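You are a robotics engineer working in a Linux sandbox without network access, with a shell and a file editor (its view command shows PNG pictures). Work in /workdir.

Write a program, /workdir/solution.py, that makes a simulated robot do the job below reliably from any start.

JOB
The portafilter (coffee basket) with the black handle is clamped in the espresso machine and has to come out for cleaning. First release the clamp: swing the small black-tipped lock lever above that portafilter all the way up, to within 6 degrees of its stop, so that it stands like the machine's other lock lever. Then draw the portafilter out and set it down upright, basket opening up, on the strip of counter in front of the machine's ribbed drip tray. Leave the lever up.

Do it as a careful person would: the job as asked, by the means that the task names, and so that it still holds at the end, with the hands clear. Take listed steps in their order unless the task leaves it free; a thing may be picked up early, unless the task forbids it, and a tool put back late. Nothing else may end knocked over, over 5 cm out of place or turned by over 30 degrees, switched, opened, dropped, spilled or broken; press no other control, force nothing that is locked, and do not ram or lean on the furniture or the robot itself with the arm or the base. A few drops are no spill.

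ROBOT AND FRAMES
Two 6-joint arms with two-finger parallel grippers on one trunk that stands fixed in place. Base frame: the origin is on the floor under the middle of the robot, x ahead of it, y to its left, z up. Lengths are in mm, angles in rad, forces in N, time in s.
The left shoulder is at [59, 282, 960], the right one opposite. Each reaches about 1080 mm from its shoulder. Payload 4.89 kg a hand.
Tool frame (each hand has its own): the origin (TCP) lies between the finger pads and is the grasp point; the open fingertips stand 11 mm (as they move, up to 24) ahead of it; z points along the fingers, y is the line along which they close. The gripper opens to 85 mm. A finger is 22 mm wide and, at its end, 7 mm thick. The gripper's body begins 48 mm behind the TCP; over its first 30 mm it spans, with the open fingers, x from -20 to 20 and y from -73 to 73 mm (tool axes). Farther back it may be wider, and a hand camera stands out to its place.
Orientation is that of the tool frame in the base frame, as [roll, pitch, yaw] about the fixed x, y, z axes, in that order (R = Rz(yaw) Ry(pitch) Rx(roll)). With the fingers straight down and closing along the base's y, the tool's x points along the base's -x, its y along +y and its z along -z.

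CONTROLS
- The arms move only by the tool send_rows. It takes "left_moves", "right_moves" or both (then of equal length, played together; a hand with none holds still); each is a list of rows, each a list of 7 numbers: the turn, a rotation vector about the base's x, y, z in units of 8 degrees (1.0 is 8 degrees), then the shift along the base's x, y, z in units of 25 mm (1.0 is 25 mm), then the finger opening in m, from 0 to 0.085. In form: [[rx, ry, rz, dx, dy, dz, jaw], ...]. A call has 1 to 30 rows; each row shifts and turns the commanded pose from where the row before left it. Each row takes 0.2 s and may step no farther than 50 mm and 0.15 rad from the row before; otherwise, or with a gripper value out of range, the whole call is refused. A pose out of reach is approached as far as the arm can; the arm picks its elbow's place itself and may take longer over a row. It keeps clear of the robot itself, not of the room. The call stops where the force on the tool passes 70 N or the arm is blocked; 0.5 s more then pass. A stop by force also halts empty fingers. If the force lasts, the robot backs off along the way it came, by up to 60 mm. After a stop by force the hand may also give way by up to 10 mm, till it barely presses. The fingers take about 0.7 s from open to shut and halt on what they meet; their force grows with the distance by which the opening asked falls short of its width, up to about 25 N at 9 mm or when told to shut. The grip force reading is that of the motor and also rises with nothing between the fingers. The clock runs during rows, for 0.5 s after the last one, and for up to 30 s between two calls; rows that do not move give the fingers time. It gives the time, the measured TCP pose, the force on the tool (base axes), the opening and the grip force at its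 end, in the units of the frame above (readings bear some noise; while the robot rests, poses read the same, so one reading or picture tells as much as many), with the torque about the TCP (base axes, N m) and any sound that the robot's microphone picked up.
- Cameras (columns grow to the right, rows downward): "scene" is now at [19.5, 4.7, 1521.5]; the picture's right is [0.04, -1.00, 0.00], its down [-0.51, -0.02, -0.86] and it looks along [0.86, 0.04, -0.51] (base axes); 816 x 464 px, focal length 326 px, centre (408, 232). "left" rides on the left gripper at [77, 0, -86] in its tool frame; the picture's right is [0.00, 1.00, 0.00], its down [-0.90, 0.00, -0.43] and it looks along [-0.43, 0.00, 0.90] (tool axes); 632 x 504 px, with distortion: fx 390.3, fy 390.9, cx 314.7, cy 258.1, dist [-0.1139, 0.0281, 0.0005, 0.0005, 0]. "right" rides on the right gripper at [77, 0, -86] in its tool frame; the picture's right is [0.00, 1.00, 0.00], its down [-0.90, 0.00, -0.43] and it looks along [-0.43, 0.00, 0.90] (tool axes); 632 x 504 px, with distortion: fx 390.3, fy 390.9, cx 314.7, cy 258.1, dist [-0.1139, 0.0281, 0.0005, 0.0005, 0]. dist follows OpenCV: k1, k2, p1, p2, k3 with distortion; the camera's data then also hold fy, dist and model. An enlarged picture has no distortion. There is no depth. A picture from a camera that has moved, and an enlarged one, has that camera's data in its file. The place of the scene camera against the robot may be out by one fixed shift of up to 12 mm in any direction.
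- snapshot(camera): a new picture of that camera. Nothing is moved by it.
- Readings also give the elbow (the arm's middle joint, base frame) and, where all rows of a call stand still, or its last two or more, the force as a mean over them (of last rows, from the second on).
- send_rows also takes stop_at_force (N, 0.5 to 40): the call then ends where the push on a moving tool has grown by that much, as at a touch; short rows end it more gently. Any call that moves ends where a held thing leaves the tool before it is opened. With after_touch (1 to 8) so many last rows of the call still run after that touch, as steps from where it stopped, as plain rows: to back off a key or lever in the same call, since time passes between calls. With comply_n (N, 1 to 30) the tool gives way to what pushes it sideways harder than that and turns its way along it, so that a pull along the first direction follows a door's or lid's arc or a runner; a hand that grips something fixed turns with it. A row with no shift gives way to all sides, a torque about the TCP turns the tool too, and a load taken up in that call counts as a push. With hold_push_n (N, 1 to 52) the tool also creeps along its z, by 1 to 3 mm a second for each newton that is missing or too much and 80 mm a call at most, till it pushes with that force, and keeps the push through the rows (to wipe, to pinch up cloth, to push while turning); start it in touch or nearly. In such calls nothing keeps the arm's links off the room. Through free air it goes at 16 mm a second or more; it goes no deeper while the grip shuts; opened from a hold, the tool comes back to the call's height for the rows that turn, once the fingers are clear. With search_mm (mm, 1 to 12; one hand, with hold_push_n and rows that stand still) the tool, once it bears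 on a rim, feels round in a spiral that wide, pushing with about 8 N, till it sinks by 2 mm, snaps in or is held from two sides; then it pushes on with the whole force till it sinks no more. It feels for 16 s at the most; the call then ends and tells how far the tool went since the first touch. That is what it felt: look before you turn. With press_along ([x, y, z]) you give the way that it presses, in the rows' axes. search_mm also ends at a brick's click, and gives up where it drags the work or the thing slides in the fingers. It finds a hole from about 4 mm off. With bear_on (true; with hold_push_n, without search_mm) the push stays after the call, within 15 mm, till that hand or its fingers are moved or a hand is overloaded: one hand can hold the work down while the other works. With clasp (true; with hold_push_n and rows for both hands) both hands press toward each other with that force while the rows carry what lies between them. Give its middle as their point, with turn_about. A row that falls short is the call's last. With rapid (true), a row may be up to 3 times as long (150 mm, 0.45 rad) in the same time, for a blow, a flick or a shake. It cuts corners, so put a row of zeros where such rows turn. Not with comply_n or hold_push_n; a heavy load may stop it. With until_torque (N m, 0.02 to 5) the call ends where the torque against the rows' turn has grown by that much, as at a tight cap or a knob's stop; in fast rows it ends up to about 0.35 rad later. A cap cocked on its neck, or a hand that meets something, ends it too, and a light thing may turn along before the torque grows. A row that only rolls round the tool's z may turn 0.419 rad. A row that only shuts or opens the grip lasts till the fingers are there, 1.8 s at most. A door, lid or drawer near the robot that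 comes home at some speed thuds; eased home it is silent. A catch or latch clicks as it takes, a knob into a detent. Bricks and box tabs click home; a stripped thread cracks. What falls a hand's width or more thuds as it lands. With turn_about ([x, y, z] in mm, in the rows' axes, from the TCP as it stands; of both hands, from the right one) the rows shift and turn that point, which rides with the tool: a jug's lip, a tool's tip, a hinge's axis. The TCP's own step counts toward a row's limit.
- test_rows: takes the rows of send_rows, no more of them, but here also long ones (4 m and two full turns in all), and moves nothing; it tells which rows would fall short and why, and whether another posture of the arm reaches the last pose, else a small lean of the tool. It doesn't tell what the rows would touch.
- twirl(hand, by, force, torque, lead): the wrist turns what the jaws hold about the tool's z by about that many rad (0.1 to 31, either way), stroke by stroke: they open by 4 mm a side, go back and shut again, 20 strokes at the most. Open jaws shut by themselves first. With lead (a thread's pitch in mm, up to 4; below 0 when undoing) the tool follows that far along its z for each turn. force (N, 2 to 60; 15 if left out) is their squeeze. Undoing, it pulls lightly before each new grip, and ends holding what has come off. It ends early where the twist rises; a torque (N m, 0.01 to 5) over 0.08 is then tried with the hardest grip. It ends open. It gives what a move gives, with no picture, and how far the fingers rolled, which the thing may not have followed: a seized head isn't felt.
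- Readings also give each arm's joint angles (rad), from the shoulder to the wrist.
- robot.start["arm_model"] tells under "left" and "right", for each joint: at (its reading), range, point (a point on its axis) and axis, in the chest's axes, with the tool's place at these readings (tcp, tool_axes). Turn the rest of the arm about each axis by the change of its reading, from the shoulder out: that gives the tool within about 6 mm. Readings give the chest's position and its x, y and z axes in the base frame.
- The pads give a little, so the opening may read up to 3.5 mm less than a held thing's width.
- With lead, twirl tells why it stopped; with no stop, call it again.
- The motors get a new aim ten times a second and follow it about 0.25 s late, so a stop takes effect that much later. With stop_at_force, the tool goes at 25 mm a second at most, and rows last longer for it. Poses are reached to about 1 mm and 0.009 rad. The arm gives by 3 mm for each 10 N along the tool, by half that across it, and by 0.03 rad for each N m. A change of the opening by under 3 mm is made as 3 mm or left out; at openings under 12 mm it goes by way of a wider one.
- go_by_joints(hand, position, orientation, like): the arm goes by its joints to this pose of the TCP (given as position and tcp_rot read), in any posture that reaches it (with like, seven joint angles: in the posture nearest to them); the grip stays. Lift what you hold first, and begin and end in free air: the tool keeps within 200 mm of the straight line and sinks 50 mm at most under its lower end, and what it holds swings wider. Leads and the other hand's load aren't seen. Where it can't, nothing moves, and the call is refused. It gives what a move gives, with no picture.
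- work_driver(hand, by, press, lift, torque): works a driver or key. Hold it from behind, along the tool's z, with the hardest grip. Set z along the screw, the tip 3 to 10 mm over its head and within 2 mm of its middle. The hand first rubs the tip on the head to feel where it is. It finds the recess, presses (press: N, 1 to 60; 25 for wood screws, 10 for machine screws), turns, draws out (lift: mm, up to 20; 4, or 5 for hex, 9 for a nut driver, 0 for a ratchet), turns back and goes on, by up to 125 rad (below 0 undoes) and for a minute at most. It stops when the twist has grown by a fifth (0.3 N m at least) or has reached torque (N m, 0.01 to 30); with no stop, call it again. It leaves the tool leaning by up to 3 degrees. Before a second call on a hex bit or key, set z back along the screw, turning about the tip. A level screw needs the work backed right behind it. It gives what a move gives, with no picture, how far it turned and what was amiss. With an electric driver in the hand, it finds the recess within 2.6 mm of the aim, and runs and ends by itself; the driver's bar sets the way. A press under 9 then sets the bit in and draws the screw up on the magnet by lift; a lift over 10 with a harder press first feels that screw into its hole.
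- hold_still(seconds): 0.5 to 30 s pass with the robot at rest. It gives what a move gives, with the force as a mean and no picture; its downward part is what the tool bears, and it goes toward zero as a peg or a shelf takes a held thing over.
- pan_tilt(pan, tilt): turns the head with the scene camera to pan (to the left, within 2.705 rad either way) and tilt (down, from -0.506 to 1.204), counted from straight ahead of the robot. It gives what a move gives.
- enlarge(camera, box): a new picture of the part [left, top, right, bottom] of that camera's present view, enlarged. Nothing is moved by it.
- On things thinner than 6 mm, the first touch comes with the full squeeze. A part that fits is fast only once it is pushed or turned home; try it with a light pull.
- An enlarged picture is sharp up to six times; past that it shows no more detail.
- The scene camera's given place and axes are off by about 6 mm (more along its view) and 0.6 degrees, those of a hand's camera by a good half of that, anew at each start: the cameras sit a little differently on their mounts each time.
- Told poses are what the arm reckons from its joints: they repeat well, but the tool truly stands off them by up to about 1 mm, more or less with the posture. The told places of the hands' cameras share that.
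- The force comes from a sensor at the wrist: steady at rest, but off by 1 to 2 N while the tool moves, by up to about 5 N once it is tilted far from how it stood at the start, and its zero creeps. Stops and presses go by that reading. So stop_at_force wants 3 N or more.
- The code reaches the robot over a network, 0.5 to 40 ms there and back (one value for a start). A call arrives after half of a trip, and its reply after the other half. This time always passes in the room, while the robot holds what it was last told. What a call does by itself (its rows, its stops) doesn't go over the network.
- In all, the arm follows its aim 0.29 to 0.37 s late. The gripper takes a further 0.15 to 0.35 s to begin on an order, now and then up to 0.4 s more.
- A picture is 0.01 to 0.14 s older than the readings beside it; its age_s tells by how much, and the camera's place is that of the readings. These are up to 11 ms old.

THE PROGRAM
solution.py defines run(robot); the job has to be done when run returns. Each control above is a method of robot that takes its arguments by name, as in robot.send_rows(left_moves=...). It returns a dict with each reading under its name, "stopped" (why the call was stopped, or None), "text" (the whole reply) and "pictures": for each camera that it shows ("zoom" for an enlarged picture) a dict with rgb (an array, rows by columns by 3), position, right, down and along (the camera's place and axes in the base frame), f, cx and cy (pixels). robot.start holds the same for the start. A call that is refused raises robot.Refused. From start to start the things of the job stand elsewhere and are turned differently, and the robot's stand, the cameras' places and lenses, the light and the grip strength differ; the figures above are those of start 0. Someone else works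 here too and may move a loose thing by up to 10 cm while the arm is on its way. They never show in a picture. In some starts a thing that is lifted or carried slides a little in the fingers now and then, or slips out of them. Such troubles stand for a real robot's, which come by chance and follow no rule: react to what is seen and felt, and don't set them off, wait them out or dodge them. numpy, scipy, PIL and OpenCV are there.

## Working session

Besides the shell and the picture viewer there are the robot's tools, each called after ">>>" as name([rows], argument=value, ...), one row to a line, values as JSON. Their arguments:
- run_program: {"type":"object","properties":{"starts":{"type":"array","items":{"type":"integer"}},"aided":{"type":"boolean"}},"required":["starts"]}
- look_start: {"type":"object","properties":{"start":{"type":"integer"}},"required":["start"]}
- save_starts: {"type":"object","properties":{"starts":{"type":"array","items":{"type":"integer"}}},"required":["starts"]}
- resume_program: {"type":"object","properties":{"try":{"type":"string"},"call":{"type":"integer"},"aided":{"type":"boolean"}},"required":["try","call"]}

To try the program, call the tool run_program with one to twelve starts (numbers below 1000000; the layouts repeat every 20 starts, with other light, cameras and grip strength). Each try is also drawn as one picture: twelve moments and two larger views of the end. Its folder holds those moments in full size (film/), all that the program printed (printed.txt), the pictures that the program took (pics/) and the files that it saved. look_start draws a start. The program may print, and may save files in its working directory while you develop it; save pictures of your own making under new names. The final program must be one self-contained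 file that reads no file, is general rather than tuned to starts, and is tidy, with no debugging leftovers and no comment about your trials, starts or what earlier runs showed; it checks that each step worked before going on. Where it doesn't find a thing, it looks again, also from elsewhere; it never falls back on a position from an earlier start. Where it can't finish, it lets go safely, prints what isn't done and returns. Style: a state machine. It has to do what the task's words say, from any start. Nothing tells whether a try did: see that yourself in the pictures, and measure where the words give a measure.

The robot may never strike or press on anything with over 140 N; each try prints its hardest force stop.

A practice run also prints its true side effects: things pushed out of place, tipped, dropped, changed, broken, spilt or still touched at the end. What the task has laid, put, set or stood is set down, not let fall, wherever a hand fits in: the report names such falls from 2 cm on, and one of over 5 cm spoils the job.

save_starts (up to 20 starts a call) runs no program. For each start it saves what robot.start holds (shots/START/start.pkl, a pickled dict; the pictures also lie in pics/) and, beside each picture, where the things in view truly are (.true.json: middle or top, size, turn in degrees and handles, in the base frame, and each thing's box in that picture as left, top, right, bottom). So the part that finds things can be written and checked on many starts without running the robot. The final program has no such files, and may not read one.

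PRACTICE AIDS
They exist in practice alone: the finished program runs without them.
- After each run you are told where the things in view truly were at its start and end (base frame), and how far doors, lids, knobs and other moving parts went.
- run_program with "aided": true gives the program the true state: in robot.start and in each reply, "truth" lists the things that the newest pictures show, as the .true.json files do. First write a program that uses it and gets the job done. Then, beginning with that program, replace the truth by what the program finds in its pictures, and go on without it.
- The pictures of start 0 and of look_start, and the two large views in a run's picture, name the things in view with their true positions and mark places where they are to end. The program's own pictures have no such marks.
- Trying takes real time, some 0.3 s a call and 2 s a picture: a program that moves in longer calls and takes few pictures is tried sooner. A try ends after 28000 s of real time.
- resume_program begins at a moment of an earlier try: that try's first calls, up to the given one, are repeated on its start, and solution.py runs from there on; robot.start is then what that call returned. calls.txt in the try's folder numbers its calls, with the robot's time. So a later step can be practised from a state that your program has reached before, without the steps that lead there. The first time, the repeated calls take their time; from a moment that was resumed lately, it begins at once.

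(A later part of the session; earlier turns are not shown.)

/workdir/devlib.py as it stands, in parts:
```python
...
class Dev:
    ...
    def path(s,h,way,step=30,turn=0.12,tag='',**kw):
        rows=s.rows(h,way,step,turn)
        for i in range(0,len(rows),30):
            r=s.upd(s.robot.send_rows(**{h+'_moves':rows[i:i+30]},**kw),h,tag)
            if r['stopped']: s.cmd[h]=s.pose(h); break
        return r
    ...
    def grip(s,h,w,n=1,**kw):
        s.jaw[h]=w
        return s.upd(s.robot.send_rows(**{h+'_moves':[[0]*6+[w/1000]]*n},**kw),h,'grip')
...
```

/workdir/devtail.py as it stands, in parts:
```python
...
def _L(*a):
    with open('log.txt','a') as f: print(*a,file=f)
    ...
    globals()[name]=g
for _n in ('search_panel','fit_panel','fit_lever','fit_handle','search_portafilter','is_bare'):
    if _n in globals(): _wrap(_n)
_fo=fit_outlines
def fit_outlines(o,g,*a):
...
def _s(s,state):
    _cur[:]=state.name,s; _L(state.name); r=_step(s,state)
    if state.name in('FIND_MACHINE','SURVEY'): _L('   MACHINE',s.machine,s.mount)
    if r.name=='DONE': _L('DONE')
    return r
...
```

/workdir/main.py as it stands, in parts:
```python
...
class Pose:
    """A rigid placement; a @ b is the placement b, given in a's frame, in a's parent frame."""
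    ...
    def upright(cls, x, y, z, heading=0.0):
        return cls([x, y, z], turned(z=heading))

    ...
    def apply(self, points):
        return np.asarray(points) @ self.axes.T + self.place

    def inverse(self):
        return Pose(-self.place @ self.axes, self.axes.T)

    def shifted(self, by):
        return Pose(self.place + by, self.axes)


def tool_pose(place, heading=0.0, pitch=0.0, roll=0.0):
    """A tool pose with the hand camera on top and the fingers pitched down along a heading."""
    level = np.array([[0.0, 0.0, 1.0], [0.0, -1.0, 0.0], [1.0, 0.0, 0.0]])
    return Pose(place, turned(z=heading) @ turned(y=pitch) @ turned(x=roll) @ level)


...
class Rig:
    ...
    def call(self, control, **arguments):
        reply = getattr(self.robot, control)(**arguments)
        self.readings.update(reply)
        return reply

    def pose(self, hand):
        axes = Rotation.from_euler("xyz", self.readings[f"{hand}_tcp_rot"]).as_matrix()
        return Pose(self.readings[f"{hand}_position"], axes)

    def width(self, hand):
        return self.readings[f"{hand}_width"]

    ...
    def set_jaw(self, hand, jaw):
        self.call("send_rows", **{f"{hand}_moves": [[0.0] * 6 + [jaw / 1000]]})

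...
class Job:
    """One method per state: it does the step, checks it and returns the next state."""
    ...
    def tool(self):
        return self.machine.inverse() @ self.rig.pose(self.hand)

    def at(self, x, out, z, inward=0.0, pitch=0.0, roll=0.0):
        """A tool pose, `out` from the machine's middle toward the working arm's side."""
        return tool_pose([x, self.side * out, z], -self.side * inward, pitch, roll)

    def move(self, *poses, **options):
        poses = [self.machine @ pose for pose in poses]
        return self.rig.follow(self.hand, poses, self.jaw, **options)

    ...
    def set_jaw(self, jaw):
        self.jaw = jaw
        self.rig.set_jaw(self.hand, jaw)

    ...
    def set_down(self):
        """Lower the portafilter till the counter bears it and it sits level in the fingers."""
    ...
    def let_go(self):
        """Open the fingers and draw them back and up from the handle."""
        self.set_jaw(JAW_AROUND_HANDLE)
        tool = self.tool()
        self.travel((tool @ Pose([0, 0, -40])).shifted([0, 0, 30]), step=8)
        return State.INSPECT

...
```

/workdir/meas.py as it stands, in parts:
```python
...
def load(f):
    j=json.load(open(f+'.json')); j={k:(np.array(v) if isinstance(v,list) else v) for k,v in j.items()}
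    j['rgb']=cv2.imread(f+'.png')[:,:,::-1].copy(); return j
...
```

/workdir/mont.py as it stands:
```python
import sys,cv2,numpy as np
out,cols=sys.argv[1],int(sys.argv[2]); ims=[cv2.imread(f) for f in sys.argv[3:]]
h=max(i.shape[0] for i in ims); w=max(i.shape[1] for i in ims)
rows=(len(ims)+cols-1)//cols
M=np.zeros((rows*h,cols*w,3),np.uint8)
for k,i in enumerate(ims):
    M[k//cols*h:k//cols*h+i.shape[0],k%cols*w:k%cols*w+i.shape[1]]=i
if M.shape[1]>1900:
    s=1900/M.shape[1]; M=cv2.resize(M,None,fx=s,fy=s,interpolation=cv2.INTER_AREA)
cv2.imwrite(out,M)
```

View /workdir/v/a.png

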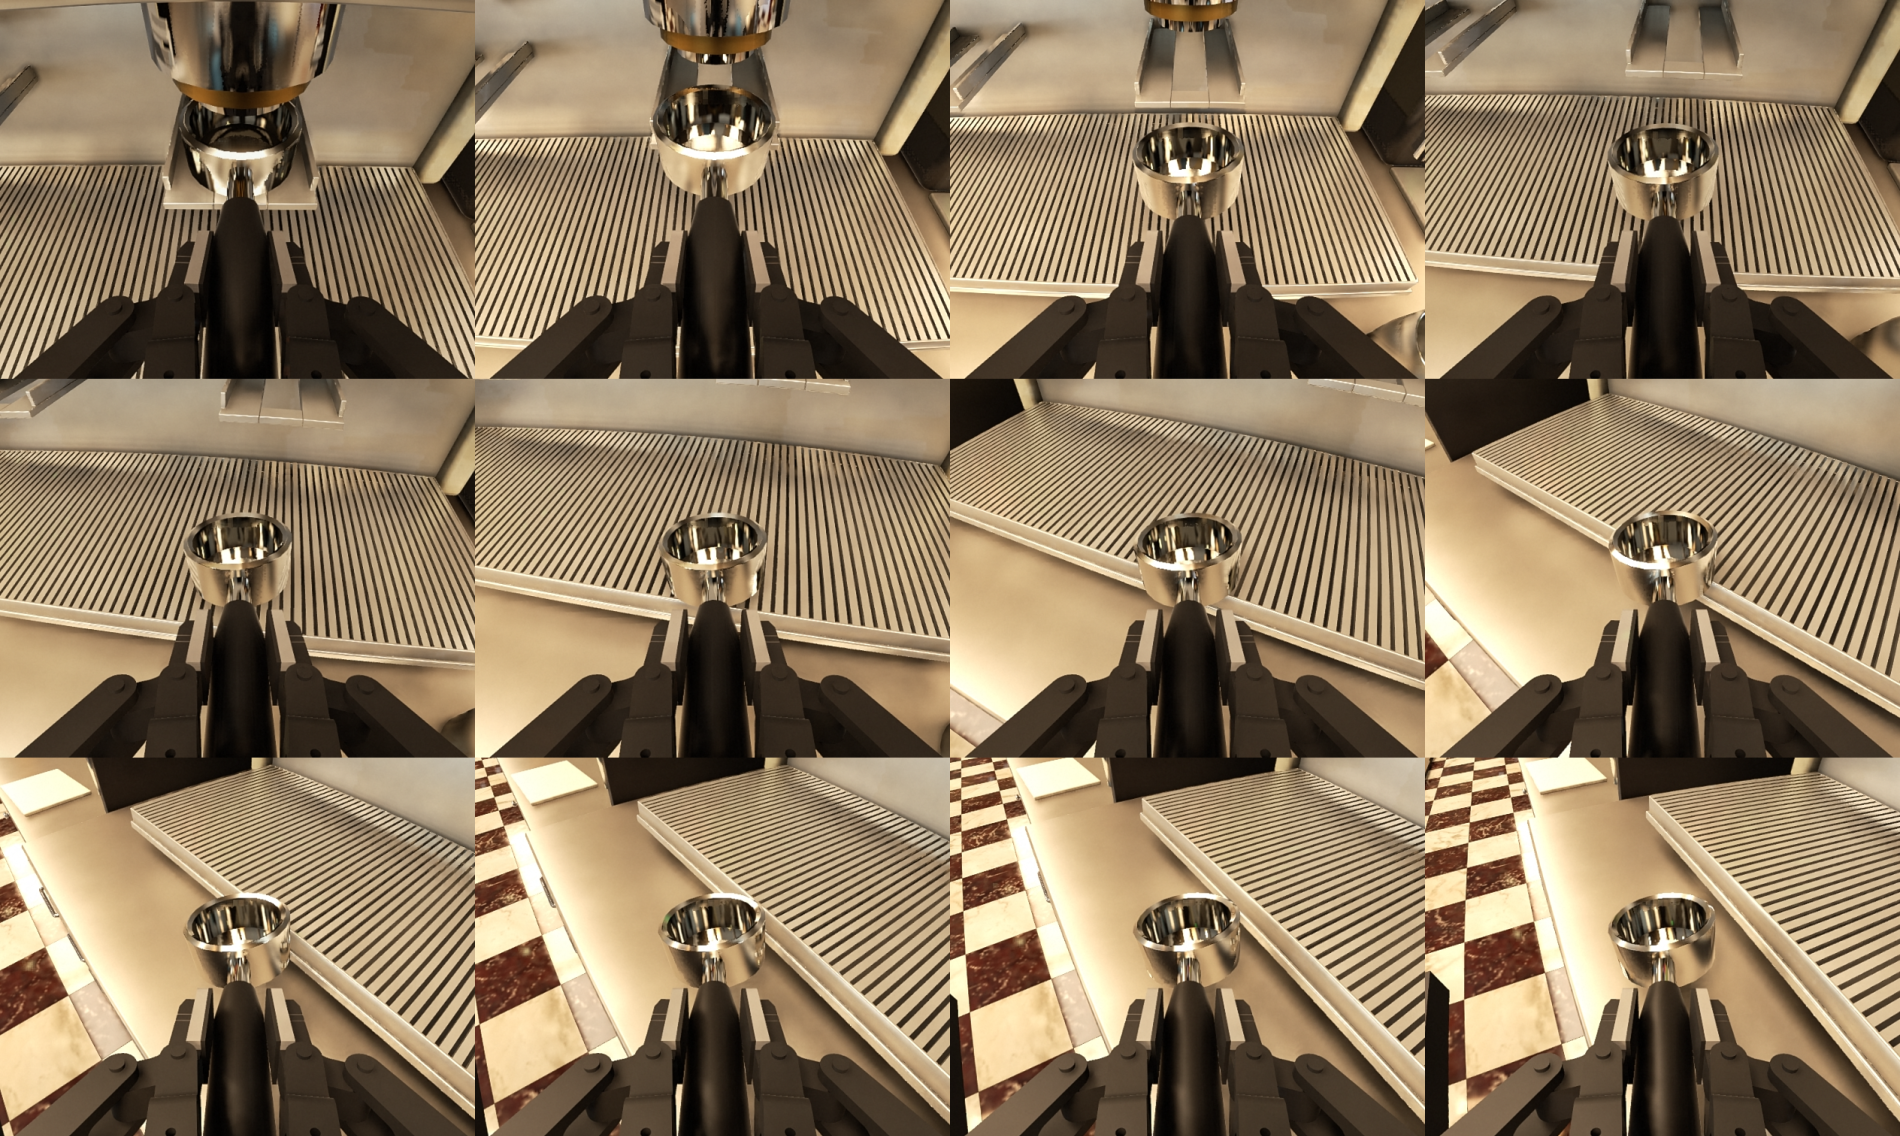

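```bash
cd /workdir && for f in runs/008*/log.txt; do echo $f; grep -B2 -A1 -E "^OUT" $f | cut -c1-140; done
```

```text
runs/008_start0/log.txt
 right t 27.0 p [641.7, -114.5, 1194.3] F [-0.9, -2.2, 1.1] M [0.2, -0.09, 0.31] w 49.6 g 0.1 stop None {} []
grip right t 29.1 p [641.7, -114.5, 1194.5] F [-1.3, -1.0, 1.2] M [0.17, -0.1, 0.3] w 25.3 g 25.0 stop None {} []
OUT right t 35.0 p [536.4, -114.9, 1194.3] F [-0.7, -1.3, 0.5] M [0.16, 0.22, 0.2] w 25.3 g 24.5 stop None {} []
   PF (array([ -98., -126., -140.]), -90.0, 9, [1143.0, 1207.0])
runs/008_start1/log.txt
 right t 27.7 p [591.4, -65.3, 1193.7] F [5.3, 0.7, -0.7] M [0.01, 0.22, -0.15] w 49.9 g 0.0 stop None {} []
grip right t 29.9 p [591.4, -65.3, 1193.8] F [5.5, 1.0, 0.0] M [0.01, 0.27, -0.1] w 26.0 g 30.1 stop None {} []
OUT right t 35.9 p [485.5, -64.6, 1193.7] F [5.3, 0.2, -0.8] M [0.05, 0.64, -0.08] w 25.2 g 30.6 stop None {} []
   PF (array([ -97., -125., -128.]), -90.0, 0, [1170.0, 1204.0])
runs/008_start10/log.txt
 right t 27.4 p [591.6, -15.0, 1193.8] F [-1.3, -0.9, 0.0] M [0.04, -0.03, 0.1] w 50.0 g 0.0 stop None {} []
grip right t 29.5 p [591.6, -15.1, 1193.9] F [-1.9, -1.0, -0.1] M [0.07, -0.14, 0.12] w 25.2 g 32.2 stop None {} []
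OUT right t 35.5 p [485.6, -14.9, 1193.6] F [-0.9, -1.1, -0.5] M [0.09, 0.32, 0.12] w 25.2 g 32.9 stop None {} []
   PF (array([ -98., -125., -130.]), -90.0, 1, [1166.0, 1205.0])
runs/008_start11/log.txt
 right t 27.3 p [691.1, -14.5, 1194.3] F [0.8, -1.7, 0.3] M [0.02, 0.05, 0.2] w 50.3 g 0.2 stop None {} []
grip right t 29.3 p [691.3, -14.6, 1194.2] F [2.3, -1.8, 0.6] M [0.03, 0.16, 0.2] w 25.2 g 25.1 stop None {} []
OUT right t 35.3 p [585.4, -15.1, 1193.9] F [1.4, -1.6, -0.1] M [0.04, 0.39, 0.21] w 25.2 g 24.6 stop None {} []
   PF (array([ -98., -125., -134.]), -90.0, 4, [1156.0, 1205.0])
runs/008_start15/log.txt
 right t 26.9 p [690.9, -114.4, 1194.0] F [-2.4, -0.7, -0.3] M [0.12, -0.15, 0.12] w 50.4 g 0.1 stop None {} []
grip right t 28.3 p [691.0, -114.5, 1193.9] F [-1.4, -1.2, -0.6] M [0.12, -0.19, 0.13] w 25.3 g 40.2 stop None {} []
OUT right t 34.2 p [585.6, -115.3, 1193.5] F [-2.1, -0.6, 0.4] M [0.14, 0.34, 0.09] w 25.3 g 40.8 stop None {} []
   PF (array([ -97., -126., -129.]), -90.0, 0, [1169.0, 1204.0])
runs/008_start2/log.txt
 right t 27.2 p [592.3, -14.5, 1193.6] F [-1.6, 3.7, 1.5] M [-0.23, 0.13, -0.46] w 50.4 g 0.0 stop None {} []
grip right t 28.6 p [592.2, -14.7, 1193.7] F [-0.8, 3.2, 1.3] M [-0.19, 0.14, -0.56] w 25.2 g 22.4 stop None {} []
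OUT right t 33.6 p [486.8, -14.8, 1193.4] F [-1.0, 3.6, 1.3] M [-0.21, 0.52, -0.44] w 25.2 g 22.1 stop None {} []
   PF (array([ -98., -125., -139.]), -90.0, 8, [1146.0, 1206.0])
runs/008_start3/log.txt
 right t 27.1 p [641.4, -14.8, 1194.3] F [-1.6, -1.6, 2.3] M [0.01, 0.2, 0.23] w 50.0 g 0.0 stop None {} []
grip right t 29.2 p [641.6, -14.9, 1194.2] F [-2.8, -2.1, 2.4] M [-0.06, -0.04, 0.19] w 25.2 g 43.9 stop None {} []
OUT right t 35.1 p [535.5, -14.8, 1193.9] F [-1.0, -1.6, 2.0] M [0.04, 0.58, 0.24] w 25.2 g 43.8 stop None {} []
   PF (array([ -98., -124., -129.]), -90.0, 0, [1169.0, 1204.0])
runs/008_start5/log.txt
 right t 27.9 p [641.6, -15.3, 1193.8] F [1.4, 1.2, -2.8] M [0.02, -0.3, -0.18] w 50.0 g 0.0 stop None {} []
grip right t 29.2 p [641.6, -15.2, 1193.8] F [2.2, 1.4, -2.9] M [0.04, -0.24, -0.14] w 25.2 g 26.8 stop None {} []
OUT right t 35.1 p [536.0, -15.0, 1194.3] F [2.0, 0.9, -3.2] M [0.05, 0.08, -0.14] w 25.2 g 26.9 stop None {} []
   PF (array([ -98., -125., -130.]), -90.0, 3, [1163.0, 1206.0])
runs/008_start6/log.txt
 right t 26.7 p [590.9, -114.8, 1194.1] F [3.2, -3.7, 0.8] M [0.29, 0.25, 0.39] w 49.6 g 0.0 stop None {} []
grip right t 28.1 p [590.9, -114.8, 1194.1] F [1.1, -3.8, 2.0] M [0.27, 0.31, 0.34] w 25.3 g 31.5 stop None {} []
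OUT right t 34.0 p [485.7, -114.9, 1194.1] F [3.8, -3.4, 1.0] M [0.3, 0.69, 0.35] w 25.3 g 32.1 stop None {} []
   PF (array([ -97., -124., -130.]), -90.0, 2, [1164.0, 1205.0])
runs/008_start7/log.txt
 right t 27.8 p [641.1, -65.0, 1194.3] F [-0.1, 3.5, -2.4] M [-0.17, -0.28, -0.44] w 49.9 g 0.0 stop None {} []
grip right t 30.0 p [641.1, -65.1, 1194.4] F [0.0, 3.1, -1.7] M [-0.17, -0.17, -0.41] w 25.2 g 26.4 stop None {} []
OUT right t 36.0 p [535.5, -64.4, 1194.3] F [0.4, 3.2, -2.3] M [-0.13, 0.17, -0.39] w 25.2 g 26.9 stop None {} []
   PF (array([ -97., -125., -130.]), -90.0, 1, [1166.0, 1204.0])
runs/008_start8/log.txt
 right t 27.6 p [641.3, -65.2, 1193.9] F [2.9, 3.3, -1.0] M [-0.28, -0.02, -0.41] w 50.5 g 0.0 stop None {} []
grip right t 29.8 p [641.3, -65.2, 1193.9] F [3.3, 3.2, -0.2] M [-0.3, 0.01, -0.4] w 25.5 g 30.2 stop None {} []
OUT right t 35.8 p [535.5, -65.8, 1193.5] F [3.2, 3.1, -1.5] M [-0.26, 0.35, -0.39] w 25.2 g 30.3 stop None {} []
   PF (array([ -97., -125., -129.]), -90.0, 0, [1169.0, 1203.0])
runs/008_start9/log.txt
 right t 27.7 p [591.9, -65.5, 1193.8] F [1.6, 3.4, 3.2] M [-0.06, 0.59, -0.44] w 49.7 g 0.1 stop None {} []
grip right t 29.8 p [591.8, -65.4, 1193.9] F [1.8, 3.6, 3.7] M [-0.1, 0.62, -0.52] w 26.5 g 24.4 stop None {} []
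OUT right t 35.8 p [486.6, -65.6, 1193.5] F [2.3, 3.8, 2.9] M [-0.08, 0.98, -0.48] w 25.2 g 24.7 stop None {} []
   PF (array([ -97., -125., -130.]), -90.0, 1, [1166.0, 1203.0])
```

```bash
cd /workdir && cat > solution.py <<'E'
import sys; sys.path.insert(0,'/workdir')
from main import *
np.set_printoptions(precision=1,suppress=True,linewidth=200)
def run(robot):
    j=Job(robot); j.machine=Pose.upright(622.69,110.05,1314.52,.1); j.side=-1; j.hand='right'; j.jaw=50
    def show():
        r=j.rig.call('snapshot',camera='right'); t=next((t for t in r['truth'] if t['name']=='black portafilter'),None)
        P=j.rig.pose('right')@j.grip.inverse()
        print(j.rig.readings['clock'],j.tool().place,j.rig.width('right'),j.rig.readings['right_finger_force'],t and (P.inverse().apply(t['centre']),t['tilt'],t['foot_top_z']))
    pf=Pose.upright(-195,10,-315,44)@Pose([58,0,0])
    j.grip=tool_pose([-80,0,3],pitch=25)
    T=pf@j.grip
    print(j.move(j.at(-260,100,-150,30,25),(T@Pose([0,0,-30])).shifted([0,0,40]))); show()
    print(j.move(T,step=4,stop_at_force=8)); j.set_jaw(0); show()
    print(j.move(T.shifted([0,0,35]),step=5)); show()
    j.spots=[Pose.upright(-146,160,-315,66)]
    print(j.move(j.spots[0].shifted([0,0,35])@j.grip,step=14,swing=.08)); show()
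    j.set_down(); show(); j.let_go(); show()
E
```

```text
(no output)
```

>>> resume_program(try="012_start70", call=30, aided=true)

```text
start 70: the program ran to its end; ended at 79 s after 14 calls; force stops 0; side effects: portafilter black was dropped, not set down; picture: runs/014_start70/film.png
truly, at the start (base frame, mm): right group lock lever middle [577.0, -15.0, 1287.0], turned to 55.0 degrees (shut 0.0, open 55.0); black portafilter middle [631.0, -15.0, 1187.0], turned -90.0 degrees; coffee station edge top [465.0, 130.0, 980.0], turned -90.0 degrees; steam wand middle [578.0, -170.0, 1370.0], slid to 0.0 (shut 0.0, open 105.0); steam knob middle [615.0, -170.0, 1395.0], turned to 0.0 degrees (shut 0.0, open 90.0); left group lock lever middle [574.0, 235.0, 1336.0], turned to 0.0 degrees (shut 0.0, open 55.0); right flush key middle [621.0, -48.0, 1390.0], slid to -0.0 (shut 0.0, open 4.0); left flush key middle [621.0, 202.0, 1390.0], slid to -0.0 (shut 0.0, open 4.0); left long key middle [621.0, 235.0, 1390.0], slid to -0.0 (shut 0.0, open 4.0); right long key middle [621.0, -15.0, 1390.0], slid to -0.0 (shut 0.0, open 4.0); left short key middle [621.0, 268.0, 1390.0], slid to -0.0 (shut 0.0, open 4.0); right short key middle [621.0, 18.0, 1390.0], slid to -0.0 (shut 0.0, open 4.0); hot water knob middle [616.0, 390.0, 1395.0], turned to 0.0 degrees (shut 0.0, open 90.0); espresso cup middle [699.0, -105.0, 1486.0], turned 180.0 degrees; cappuccino cup middle [699.0, 170.0, 1491.0], turned 180.0 degrees; espresso cup middle [699.0, -18.0, 1486.0], turned 180.0 degrees
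truly, at the end (base frame, mm): right group lock lever middle [574.0, -15.0, 1336.0], turned to 0.0 degrees (shut 0.0, open 55.0); black portafilter middle [451.0, 131.0, 997.0], turned -53.0 degrees; coffee station edge top [465.0, 130.0, 980.0], turned -90.0 degrees; left group lock lever middle [574.0, 235.0, 1336.0], turned to 0.0 degrees (shut 0.0, open 55.0); left group piston middle [690.0, 235.0, 1234.0], slid to 0.0 (shut 0.0, open 28.0); hot water knob middle [616.0, 390.0, 1395.0], turned to 0.0 degrees (shut 0.0, open 90.0); right group piston middle [690.0, -15.0, 1234.0], slid to 0.0 (shut 0.0, open 28.0); left short key middle [621.0, 268.0, 1390.0], slid to -0.0 (shut 0.0, open 4.0); left flush key middle [621.0, 202.0, 1390.0], slid to -0.0 (shut 0.0, open 4.0); left long key middle [621.0, 235.0, 1390.0], slid to -0.0 (shut 0.0, open 4.0); steel milk jug middle [459.0, -226.0, 1030.0], turned 20.0 degrees; right short key middle [621.0, 18.0, 1390.0], slid to -0.0 (shut 0.0, open 4.0); right long key middle [621.0, -15.0, 1390.0], slid to -0.0 (shut 0.0, open 4.0); right flush key middle [621.0, -48.0, 1390.0], slid to -0.0 (shut 0.0, open 4.0); cappuccino cup middle [699.0, 400.0, 1491.0], turned 180.0 degrees
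truly, parts that move: right group lock lever turns from 0 (shut) to 55 (open) degrees: 55 at the start, 0 to 55 on the way, 0 at the end; steam wand slides from 0 (shut) to 105 (open) mm: 0 at the start, 0 to 0 on the way, 0 at the end; steam knob turns from 0 (shut) to 90 (open) degrees: 0 at the start, 0 to 0 on the way, 0 at the end; left group lock lever turns from 0 (shut) to 55 (open) degrees: 0 at the start, 0 to 0 on the way, 0 at the end; right flush key slides from 0 (shut) to 4 (open) mm: -0 at the start, -0 to -0 on the way, -0 at the end; left flush key slides from 0 (shut) to 4 (open) mm: -0 at the start, -0 to -0 on the way, -0 at the end; left long key slides from 0 (shut) to 4 (open) mm: -0 at the start, -0 to -0 on the way, -0 at the end; right long key slides from 0 (shut) to 4 (open) mm: -0 at the start, -0 to -0 on the way, -0 at the end
None
66.5 [-231.1  -24.6 -258.7] 50.2 0.1 (array([ -8.8, -18.6, -56. ]), 0, [980.0, 1013.0])
stopped in row 12 (right hand): the force on the tool changed by as much as was asked; the commanded pose now lies on the row's line, as far along as the tool got
71.0 [-219.5  -13.8 -287. ] 0.0 19.0 (array([-21.8,  -7.2, -29.3]), 5, [970.0, 1019.0])
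None
72.5 [-210.4   -5.7 -278. ] 0.0 18.6 (array([-33.2,  -7.8, -36.3]), 0, [980.0, 1013.0])
None
74.6 [-178.7   86.3 -277.4] 0.0 19.3 (array([-136.5,  -33.3,  -36.8]), 0, [980.0, 1013.0])
75.5 [-178.7   87.4 -281.3] 0.0 18.6 (array([-137.6,  -33.6,  -32.8]), 0, [980.0, 1013.0])
79.3 [-193.    53.4 -235.4] 50.2 0.0 (array([-101.2,  -32.7,  -78.9]), 0, [980.0, 1013.0])
```

```bash
cd /workdir && python - <<'E'
s=open('solution.py').read()
s=s.replace("    pf=Pose.upright(-195,10,-315,44)@Pose([58,0,0])\n","""    r=j.rig.call('snapshot',camera='right'); t=next((t for t in r['truth'] if t['name']=='black portafilter'),None); print(t)
    c=j.machine.inverse().apply(t['centre'])
    pf=Pose.upright(c[0],c[1],-315,t['yaw']+90)@Pose([58,0,0])
""").replace("j.move(j.at(-260,100,-150,30,25),","j.move(")
open('solution.py','w').write(s)
E
```

```text
(no output)
```

>>> resume_program(try="012_start70", call=30, aided=true)

```text
start 70: the program ran to its end; ended at 80 s after 15 calls; force stops 0; side effects: none; picture: runs/015_start70/film.png
truly, at the start (base frame, mm): right group lock lever middle [577.0, -15.0, 1287.0], turned to 55.0 degrees (shut 0.0, open 55.0); black portafilter middle [631.0, -15.0, 1187.0], turned -90.0 degrees; coffee station edge top [465.0, 130.0, 980.0], turned -90.0 degrees; steam wand middle [578.0, -170.0, 1370.0], slid to 0.0 (shut 0.0, open 105.0); steam knob middle [615.0, -170.0, 1395.0], turned to 0.0 degrees (shut 0.0, open 90.0); left group lock lever middle [574.0, 235.0, 1336.0], turned to 0.0 degrees (shut 0.0, open 55.0); right flush key middle [621.0, -48.0, 1390.0], slid to -0.0 (shut 0.0, open 4.0); left flush key middle [621.0, 202.0, 1390.0], slid to -0.0 (shut 0.0, open 4.0); left long key middle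 [621.0, 235.0, 1390.0], slid to -0.0 (shut 0.0, open 4.0); right long key middle [621.0, -15.0, 1390.0], slid to -0.0 (shut 0.0, open 4.0); left short key middle [621.0, 268.0, 1390.0], slid to -0.0 (shut 0.0, open 4.0); right short key middle [621.0, 18.0, 1390.0], slid to -0.0 (shut 0.0, open 4.0); hot water knob middle [616.0, 390.0, 1395.0], turned to 0.0 degrees (shut 0.0, open 90.0); espresso cup middle [699.0, -105.0, 1486.0], turned 180.0 degrees; cappuccino cup middle [699.0, 170.0, 1491.0], turned 180.0 degrees; espresso cup middle [699.0, -18.0, 1486.0], turned 180.0 degrees
truly, at the end (base frame, mm): right group lock lever middle [574.0, -15.0, 1336.0], turned to 0.0 degrees (shut 0.0, open 55.0); black portafilter middle [453.0, 185.0, 997.0], turned -27.0 degrees; coffee station edge top [465.0, 130.0, 980.0], turned -90.0 degrees; left group lock lever middle [574.0, 235.0, 1336.0], turned to 0.0 degrees (shut 0.0, open 55.0); left group piston middle [690.0, 235.0, 1234.0], slid to 0.0 (shut 0.0, open 28.0); hot water knob middle [616.0, 390.0, 1395.0], turned to 0.0 degrees (shut 0.0, open 90.0); right group piston middle [690.0, -15.0, 1234.0], slid to 0.0 (shut 0.0, open 28.0); left short key middle [621.0, 268.0, 1390.0], slid to -0.0 (shut 0.0, open 4.0); left flush key middle [621.0, 202.0, 1390.0], slid to -0.0 (shut 0.0, open 4.0); left long key middle [621.0, 235.0, 1390.0], slid to -0.0 (shut 0.0, open 4.0); steel milk jug middle [459.0, -226.0, 1030.0], turned 20.0 degrees; right short key middle [621.0, 18.0, 1390.0], slid to -0.0 (shut 0.0, open 4.0); right long key middle [621.0, -15.0, 1390.0], slid to -0.0 (shut 0.0, open 4.0); right flush key middle [621.0, -48.0, 1390.0], slid to -0.0 (shut 0.0, open 4.0); cappuccino cup middle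 [699.0, 400.0, 1491.0], turned 180.0 degrees
truly, parts that move: right group lock lever turns from 0 (shut) to 55 (open) degrees: 55 at the start, 0 to 55 on the way, 0 at the end; steam wand slides from 0 (shut) to 105 (open) mm: 0 at the start, 0 to 0 on the way, 0 at the end; steam knob turns from 0 (shut) to 90 (open) degrees: 0 at the start, 0 to 0 on the way, 0 at the end; left group lock lever turns from 0 (shut) to 55 (open) degrees: 0 at the start, 0 to 0 on the way, 0 at the end; right flush key slides from 0 (shut) to 4 (open) mm: -0 at the start, -0 to -0 on the way, -0 at the end; left flush key slides from 0 (shut) to 4 (open) mm: -0 at the start, -0 to -0 on the way, -0 at the end; left long key slides from 0 (shut) to 4 (open) mm: -0 at the start, -0 to -0 on the way, -0 at the end; right long key slides from 0 (shut) to 4 (open) mm: -0 at the start, -0 to -0 on the way, -0 at the end
{'name': 'black portafilter', 'centre': [456.0, 121.0, 997.0], 'size': [73.0, 188.0, 34.0], 'yaw': -34.0, 'tilt': 0, 'foot_top_z': [980.0, 1013.0]}
None
65.3 [-194.4  -29.1 -259. ] 50.2 0.1 (array([-31.3,  -0.2, -55.8]), 0, [980.0, 1013.0])
None
71.2 [-179.    -7.  -311.2] 25.1 25.5 (array([-57.1,   0.6,  -3.2]), 0, [980.0, 1014.0])
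None
73.3 [-179.3   -6.8 -277.5] 25.1 25.9 (array([-57.1,   0. ,  -3.9]), 0, [1013.0, 1048.0])
stopped in row 7 (right hand): the held thing left the tool; the commanded pose is now the measured one
75.3 [-178.7   86.6 -276.1] 0.0 20.7 (array([-86.6, -13.1, -38.4]), 0, [980.0, 1013.0])
76.4 [-178.5   87.2 -281.9] 0.0 20.9 (array([-87.3, -13.2, -32.5]), 0, [980.0, 1013.0])
80.4 [-192.7   53.1 -235.1] 50.2 0.1 (array([-50.5, -12.4, -79.4]), 0, [980.0, 1013.0])
```

```bash
cd /workdir && python mont.py v/a.png 2 $(ls runs/012_start70/pics/*zoom.png | tail -1) $(ls runs/012_start71/pics/*zoom.png | tail -1) $(ls runs/015_start70/pics/*right.png | sed -n '1p;2p;3p;5p')
```

```text
(no output)
```

View /workdir/v/a.png

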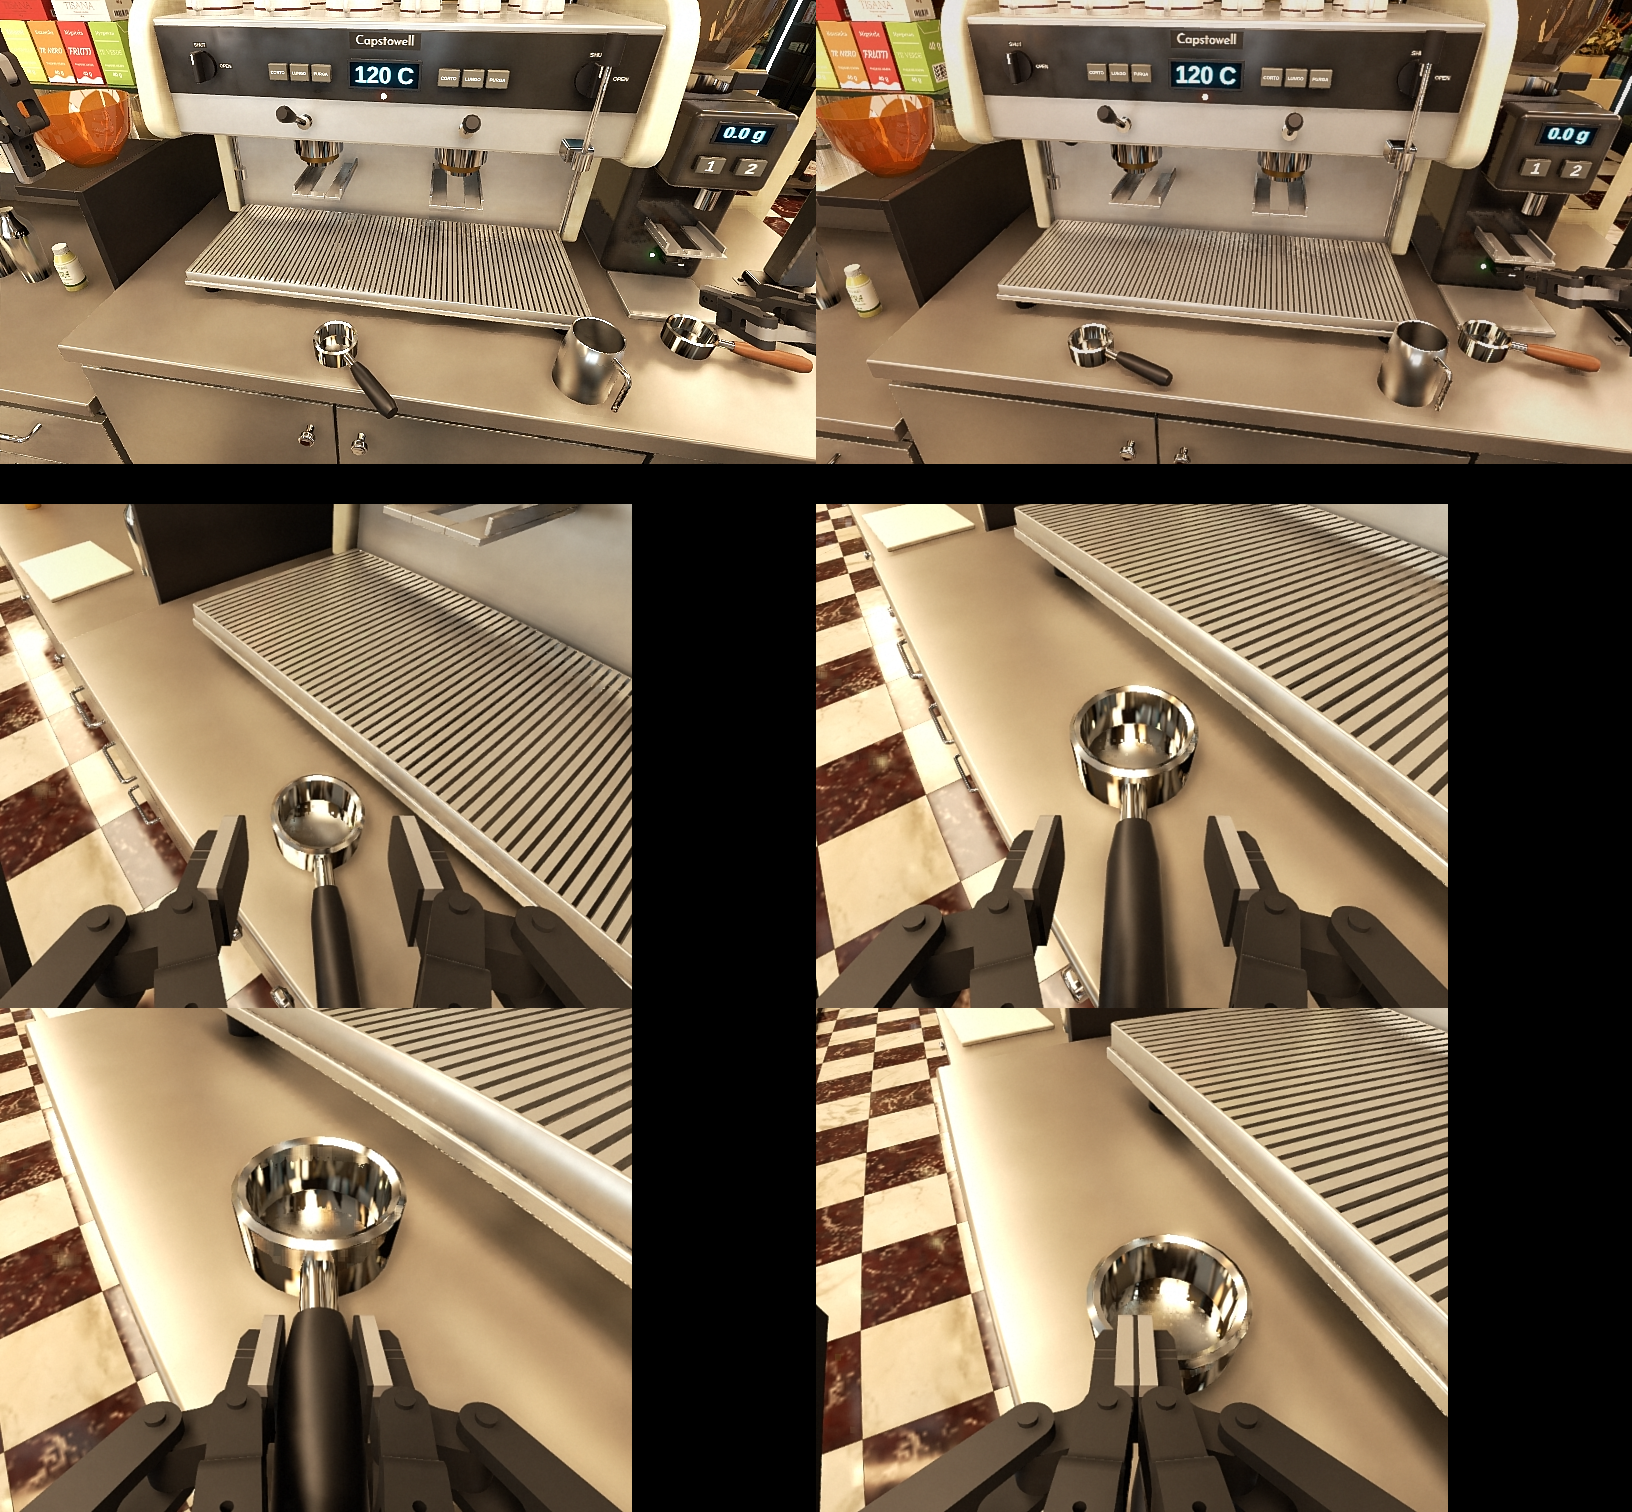

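```bash
cd /workdir && cp main.py main_v1.py && cat > main.py <<'E'
"""Unclamp the black-handled portafilter, draw it out and stand it in front of the drip tray.

Lengths are in mm and angles in degrees, except where they go to or come from the robot.

Machine frame: the origin lies midway between the two lock levers' pivots, x points into the
machine, y to the left and z up.
Portafilter frame: the origin lies in the basket's middle at the height of the handle's axis,
and x points from the handle to the basket.
"""
import copy
from enum import Enum, auto

import cv2
import numpy as np
from scipy.spatial.transform import Rotation

# The espresso machine and the counter it stands on (machine frame).
PANEL_X, PANEL_HALF, PANEL_LOW, PANEL_HIGH = 5.0, 345.0, 35.7, 135.2
KEY_X, KEY_Z, KEYS_HALF_WIDTH, KEY_HALF_HEIGHT = -5.0, 76.0, 47.3, 11.4
GROUP_Y = 125.0
LEVER_DOWN, LEVER_UP = -31.2, 23.8
KNOB_PROFILE = [(-58.8, 7.1), (-87.9, 11.5), (-99.5, 7.6)]
SEAT_X, SEAT_Z, OFF_SHELF_X = 67.0, -124.8, -32.0
TRAY_Z, TRAY_FRONT, TRAY_BACK, TRAY_HALF = -266.0, -93.0, 187.0, 352.0
COUNTER_Z, COUNTER_FRONT = -335.0, -223.0
OBSTACLES = np.array([  # boxes by their low and high corners
    [(COUNTER_FRONT, -1500, -1500), (500, 1500, COUNTER_Z)],
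    [(TRAY_FRONT, -TRAY_HALF, COUNTER_Z), (TRAY_BACK, TRAY_HALF, TRAY_Z)],
    [(170, -380, COUNTER_Z), (500, 380, 0)],  # back wall
    [(-18, -400, -40), (500, 400, 210)],  # head
    [(18, -172, -152), (190, 172, 0)],  # groups and shelves
    [(-59, -294, -170), (0, -266, 150)],  # steam wand
    [(-97, -138, 0), (0, -112, 50)],  # right lever, raised
    [(-97, 112, 0), (0, 138, 50)]])  # left lever, raised

# The portafilter (its own frame), and how it is held and laid along the strip.
HANDLE_PROFILE = [(-153.0, 9.6), (-140.0, 13.1), (-110.0, 12.7), (-70.0, 11.1), (-52.5, 6.3)]
HANDLE_MIDDLE, HANDLE_HEIGHT, RIM_Z = -105.0, 20.0, 14.0
GRIP_X, GRIP_PITCH, GRIP_WIDTHS = -73.0, 25.0, (17.0, 33.0)
CARRY_HEIGHT = 22.0
SPOT_X, SPOT_HEADING, SPOTS_ACROSS = -146.0, 66.0, (150, 190, 230)

# The robot.
JAW_OPEN, JAW_AROUND_HANDLE, JAW_SHUT = 85.0, 50.0, 0.0
FINGER_REACH, FINGER_HALF_WIDTH = 24.0, 11.0
WRIST_BEHIND_TCP, LINK_RADIUS = 242.0, 45.0
HAND_BALLS = np.array([(0, 45, -55, 20), (0, -45, -55, 20), (0, 0, -100, 38), (76, 0, -100, 24)])
CAMERA_UP_POSTURE = [0.0, -0.4, 0.0, 1.9, -0.2, -1.57, 0.0]
HAND_MOUNT_SPREAD = [3.0, 3.0, 7.0, 0.35, 0.35, 0.35]

LEVER_TOLERANCE = 3.0
LEVER_FORCES = (12, 25, 40)
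MIN_SUPPORT = 0.45
MAX_VISITS = 12


# ---------------------------------------------------------------------------- geometry

def turned(x=0.0, y=0.0, z=0.0):
    """The rotation matrix of a rotation vector given in degrees."""
    return Rotation.from_rotvec([x, y, z], degrees=True).as_matrix()


class Pose:
    """A rigid placement; a @ b is the placement b, given in a's frame, in a's parent frame."""

    def __init__(self, place, axes=None):
        self.place = np.array(place, float)
        self.axes = np.eye(3) if axes is None else axes

    @classmethod
    def upright(cls, x, y, z, heading=0.0):
        return cls([x, y, z], turned(z=heading))

    @property
    def heading(self):
        return np.degrees(np.arctan2(self.axes[1, 0], self.axes[0, 0]))

    def __matmul__(self, other):
        return Pose(self.apply(other.place), self.axes @ other.axes)

    def apply(self, points):
        return np.asarray(points) @ self.axes.T + self.place

    def inverse(self):
        return Pose(-self.place @ self.axes, self.axes.T)

    def shifted(self, by):
        return Pose(self.place + by, self.axes)

    def way_to(self, other):
        """The shift and the rotation vector (rad) that lead to the other pose."""
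        return other.place - self.place, Rotation.from_matrix(other.axes @ self.axes.T).as_rotvec()


def tool_pose(place, heading=0.0, pitch=0.0, roll=0.0):
    """A tool pose with the hand camera on top and the fingers pitched down along a heading."""
    level = np.array([[0.0, 0.0, 1.0], [0.0, -1.0, 0.0], [1.0, 0.0, 0.0]])
    return Pose(place, turned(z=heading) @ turned(y=pitch) @ turned(x=roll) @ level)


def grip_pose(pitch=GRIP_PITCH, twist=0.0):
    """The tool on the handle (portafilter frame): near the basket, fingertips just off the ground."""
    sin, cos = np.sin(np.radians(pitch)), np.cos(np.radians(pitch))
    above_axis = FINGER_REACH * sin + FINGER_HALF_WIDTH * cos + 3 - HANDLE_HEIGHT
    return tool_pose([GRIP_X, 0, 0], twist, pitch) @ Pose([0, 0, -above_axis / sin])


def drawn_back(tool):
    """The tool pose behind and above a grip, with the fingers clear of the handle."""
    return (tool @ Pose([0, 0, -30])).shifted([0, 0, 35])


def lever_pose(side, angle):
    return Pose([0, side * GROUP_Y, 0], turned(y=angle))


def seat_pose(side):
    return Pose([SEAT_X, side * GROUP_Y, SEAT_Z])


def lathe(profile):
    """Surface points of a body that is round about x, from its (x, radius) profile."""
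    around = np.linspace(0, 2 * np.pi, 24, endpoint=False)
    return np.array([(x, r * np.cos(a), r * np.sin(a)) for x, r in profile for a in around])


def panel_outline():
    """Corners and edges of the dark panel and its two rows of light keys."""
    loops = [[(PANEL_X, -PANEL_HALF, PANEL_LOW), (PANEL_X, PANEL_HALF, PANEL_LOW),
              (PANEL_X, PANEL_HALF, PANEL_HIGH), (PANEL_X, -PANEL_HALF, PANEL_HIGH)]]
    for y in (-GROUP_Y, GROUP_Y):
        loops.append([(KEY_X, y + a * KEYS_HALF_WIDTH, KEY_Z + b * KEY_HALF_HEIGHT)
                      for a, b in ((1, 1), (1, -1), (-1, -1), (-1, 1))])
    corners, edges = [], []
    for loop in np.array(loops):
        for start, end in zip(loop, np.roll(loop, -1, axis=0)):
            pieces = int(np.linalg.norm(end - start) // 35) + 1
            edges += [(len(corners) + i, len(corners) + i + 1) for i in range(pieces)]
            corners += list(np.linspace(start, end, pieces + 1))
    return np.array(corners), np.array(edges)


PANEL, PANEL_EDGES = panel_outline()
KNOB = lathe(KNOB_PROFILE)
HANDLE = lathe(HANDLE_PROFILE)


# ---------------------------------------------------------------------------- vision

class Picture:
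    """A camera picture as log brightness, with the camera's geometry."""

    def __init__(self, shot):
        self.camera = Pose(shot["position"],
                           np.column_stack([shot["right"], shot["down"], shot["along"]]))
        self.focal = np.array([shot["f"], shot.get("fy", shot["f"])])
        self.centre = np.array([shot["cx"], shot["cy"]]) - 0.5
        self.distortion = shot.get("dist", np.zeros(5))
        grey = np.mean(shot["rgb"], axis=2, dtype=np.float32)
        self.shade = np.log(cv2.GaussianBlur(grey, (0, 0), 0.8) + 40)

    def remounted(self, mount):
        """The picture with its camera shifted by mount[:3] and turned by mount[3:]."""
        picture = copy.copy(self)
        picture.camera = self.camera @ Pose(mount[:3], turned(*mount[3:]))
        return picture

    def project(self, points):
        """The pixels of base-frame points."""
        local = self.camera.inverse().apply(points)
        depth = np.maximum(local[..., 2], 1)
        x, y = local[..., 0] / depth, local[..., 1] / depth
        k1, k2, p1, p2, k3 = self.distortion
        r2 = np.minimum(x * x + y * y, 4)
        radial = 1 + r2 * (k1 + r2 * (k2 + r2 * k3))
        bent = [x * radial + 2 * p1 * x * y + p2 * (r2 + 2 * x * x),
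                y * radial + 2 * p2 * x * y + p1 * (r2 + 2 * y * y)]
        return np.stack(bent, axis=-1) * self.focal + self.centre

    def sample(self, pixels):
        """The shade at a grid of pixels; NaN outside the picture."""
        pixels = np.clip(pixels, -10, 10000).astype(np.float32)
        return cv2.remap(self.shade, pixels, None, cv2.INTER_LINEAR, borderValue=np.nan)

    def flatten(self, frame, x, y, z):
        """The shade over a grid of points of a frame, with the mean shade where unseen."""
        points = frame.apply(np.stack(np.broadcast_arrays(x, y, z), axis=-1))
        return np.nan_to_num(self.sample(self.project(points)), nan=self.shade.mean())

    def outline(self, pose, shape):
        """How the panel, a knob or the handle would lie in this picture."""
        return self, self.project(pose.apply(shape)), PANEL_EDGES if shape is PANEL else None


class EdgeMatch:
    """Points along an outline, each paired with the nearest step from dark to light.

    Without edges, the outline is the convex hull of the pixels.
    """

    def __init__(self, picture, pixels, edges, reach):
        if edges is None:
            hull = cv2.convexHull(pixels.astype(np.float32), returnPoints=False).ravel()
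            edges = np.column_stack([hull, np.roll(hull, -1)])
        runs = pixels[edges[:, 1]] - pixels[edges[:, 0]]
        lengths = np.maximum(np.linalg.norm(runs, axis=1), 1e-6)
        spans = np.clip(lengths, 0.5, 200)
        ends = np.cumsum(spans)
        stations = np.arange(0.1, ends[-1], 4)
        edge = np.searchsorted(ends, stations)
        self.ends = edges[edge]
        self.share = ((ends[edge] - stations) / spans[edge])[:, None]
        self.normals = runs[edge, ::-1] * [1, -1] / lengths[edge, None]

        points = self.points(pixels)
        across = np.arange(-reach - 5, reach + 3)[:, None] * self.normals[:, None]
        profiles = picture.sample(points[:, None] + across)
        self.seen = np.isfinite(profiles).all(axis=1)
        windows = np.lib.stride_tricks.sliding_window_view(np.nan_to_num(profiles), 8, axis=1)
        steps = windows[..., 6:].mean(axis=-1) - windows[..., :5].max(axis=-1)
        best = (steps * (1 - 0.5 * np.linspace(-1, 1, 2 * reach + 1) ** 2)).argmax(axis=1)
        each = np.arange(len(best))
        slopes = np.maximum(np.diff(windows[each, best, 3:], axis=1), 1e-4) ** 2
        offsets = best - reach + slopes @ [-1.5, -0.5, 0.5, 1.5] / slopes.sum(axis=1)
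        self.found = self.seen & (steps[each, best] > 0.12)
        self.targets = points + offsets[:, None] * self.normals

    def points(self, pixels):
        return pixels[self.ends[:, 0]] * self.share + pixels[self.ends[:, 1]] * (1 - self.share)

    def errors(self, pixels):
        return ((self.points(pixels) - self.targets) * self.normals).sum(axis=1)[self.found]

    def support(self, pixels):
        """The share of the outline in view that lies on an edge of the picture."""
        return np.sum(np.abs(self.errors(pixels)) < 2) / max(self.seen.sum(), 15)


def fit_outlines(outlines, guess, spread, reaches=(24, 16, 12, 8, 5, 4, 3)):
    """Adjust values about a guess till outlines(values) lie on their pictures' edges.

    Returns the values and each outline's support.
    """
    def values(change):
        return np.asarray(guess, float) + change * spread

    def errors(change):
        pairs = zip(matches, outlines(values(change)))
        return np.concatenate([match.errors(pixels) for match, (_, pixels, _) in pairs])

    identity = np.eye(len(guess))
    change = np.zeros(len(guess))
    for reach in reaches:
        matches = [EdgeMatch(*outline, reach) for outline in outlines(values(change))]
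        error = errors(change)
        slopes = np.column_stack([(errors(change + d) - error) / 1e-3 for d in 1e-3 * identity])
        step = np.zeros(len(guess))
        for scale in np.geomspace(reach, reach / 4, 15):
            weighted = slopes.T * 0.25 / (1 + ((error + slopes @ step) / scale) ** 2)
            step = -np.linalg.solve(weighted @ slopes + identity, weighted @ error + change)
        change = change + step
    pairs = zip(matches, outlines(values(change)))
    return values(change), np.array([match.support(pixels) for match, (_, pixels, _) in pairs])


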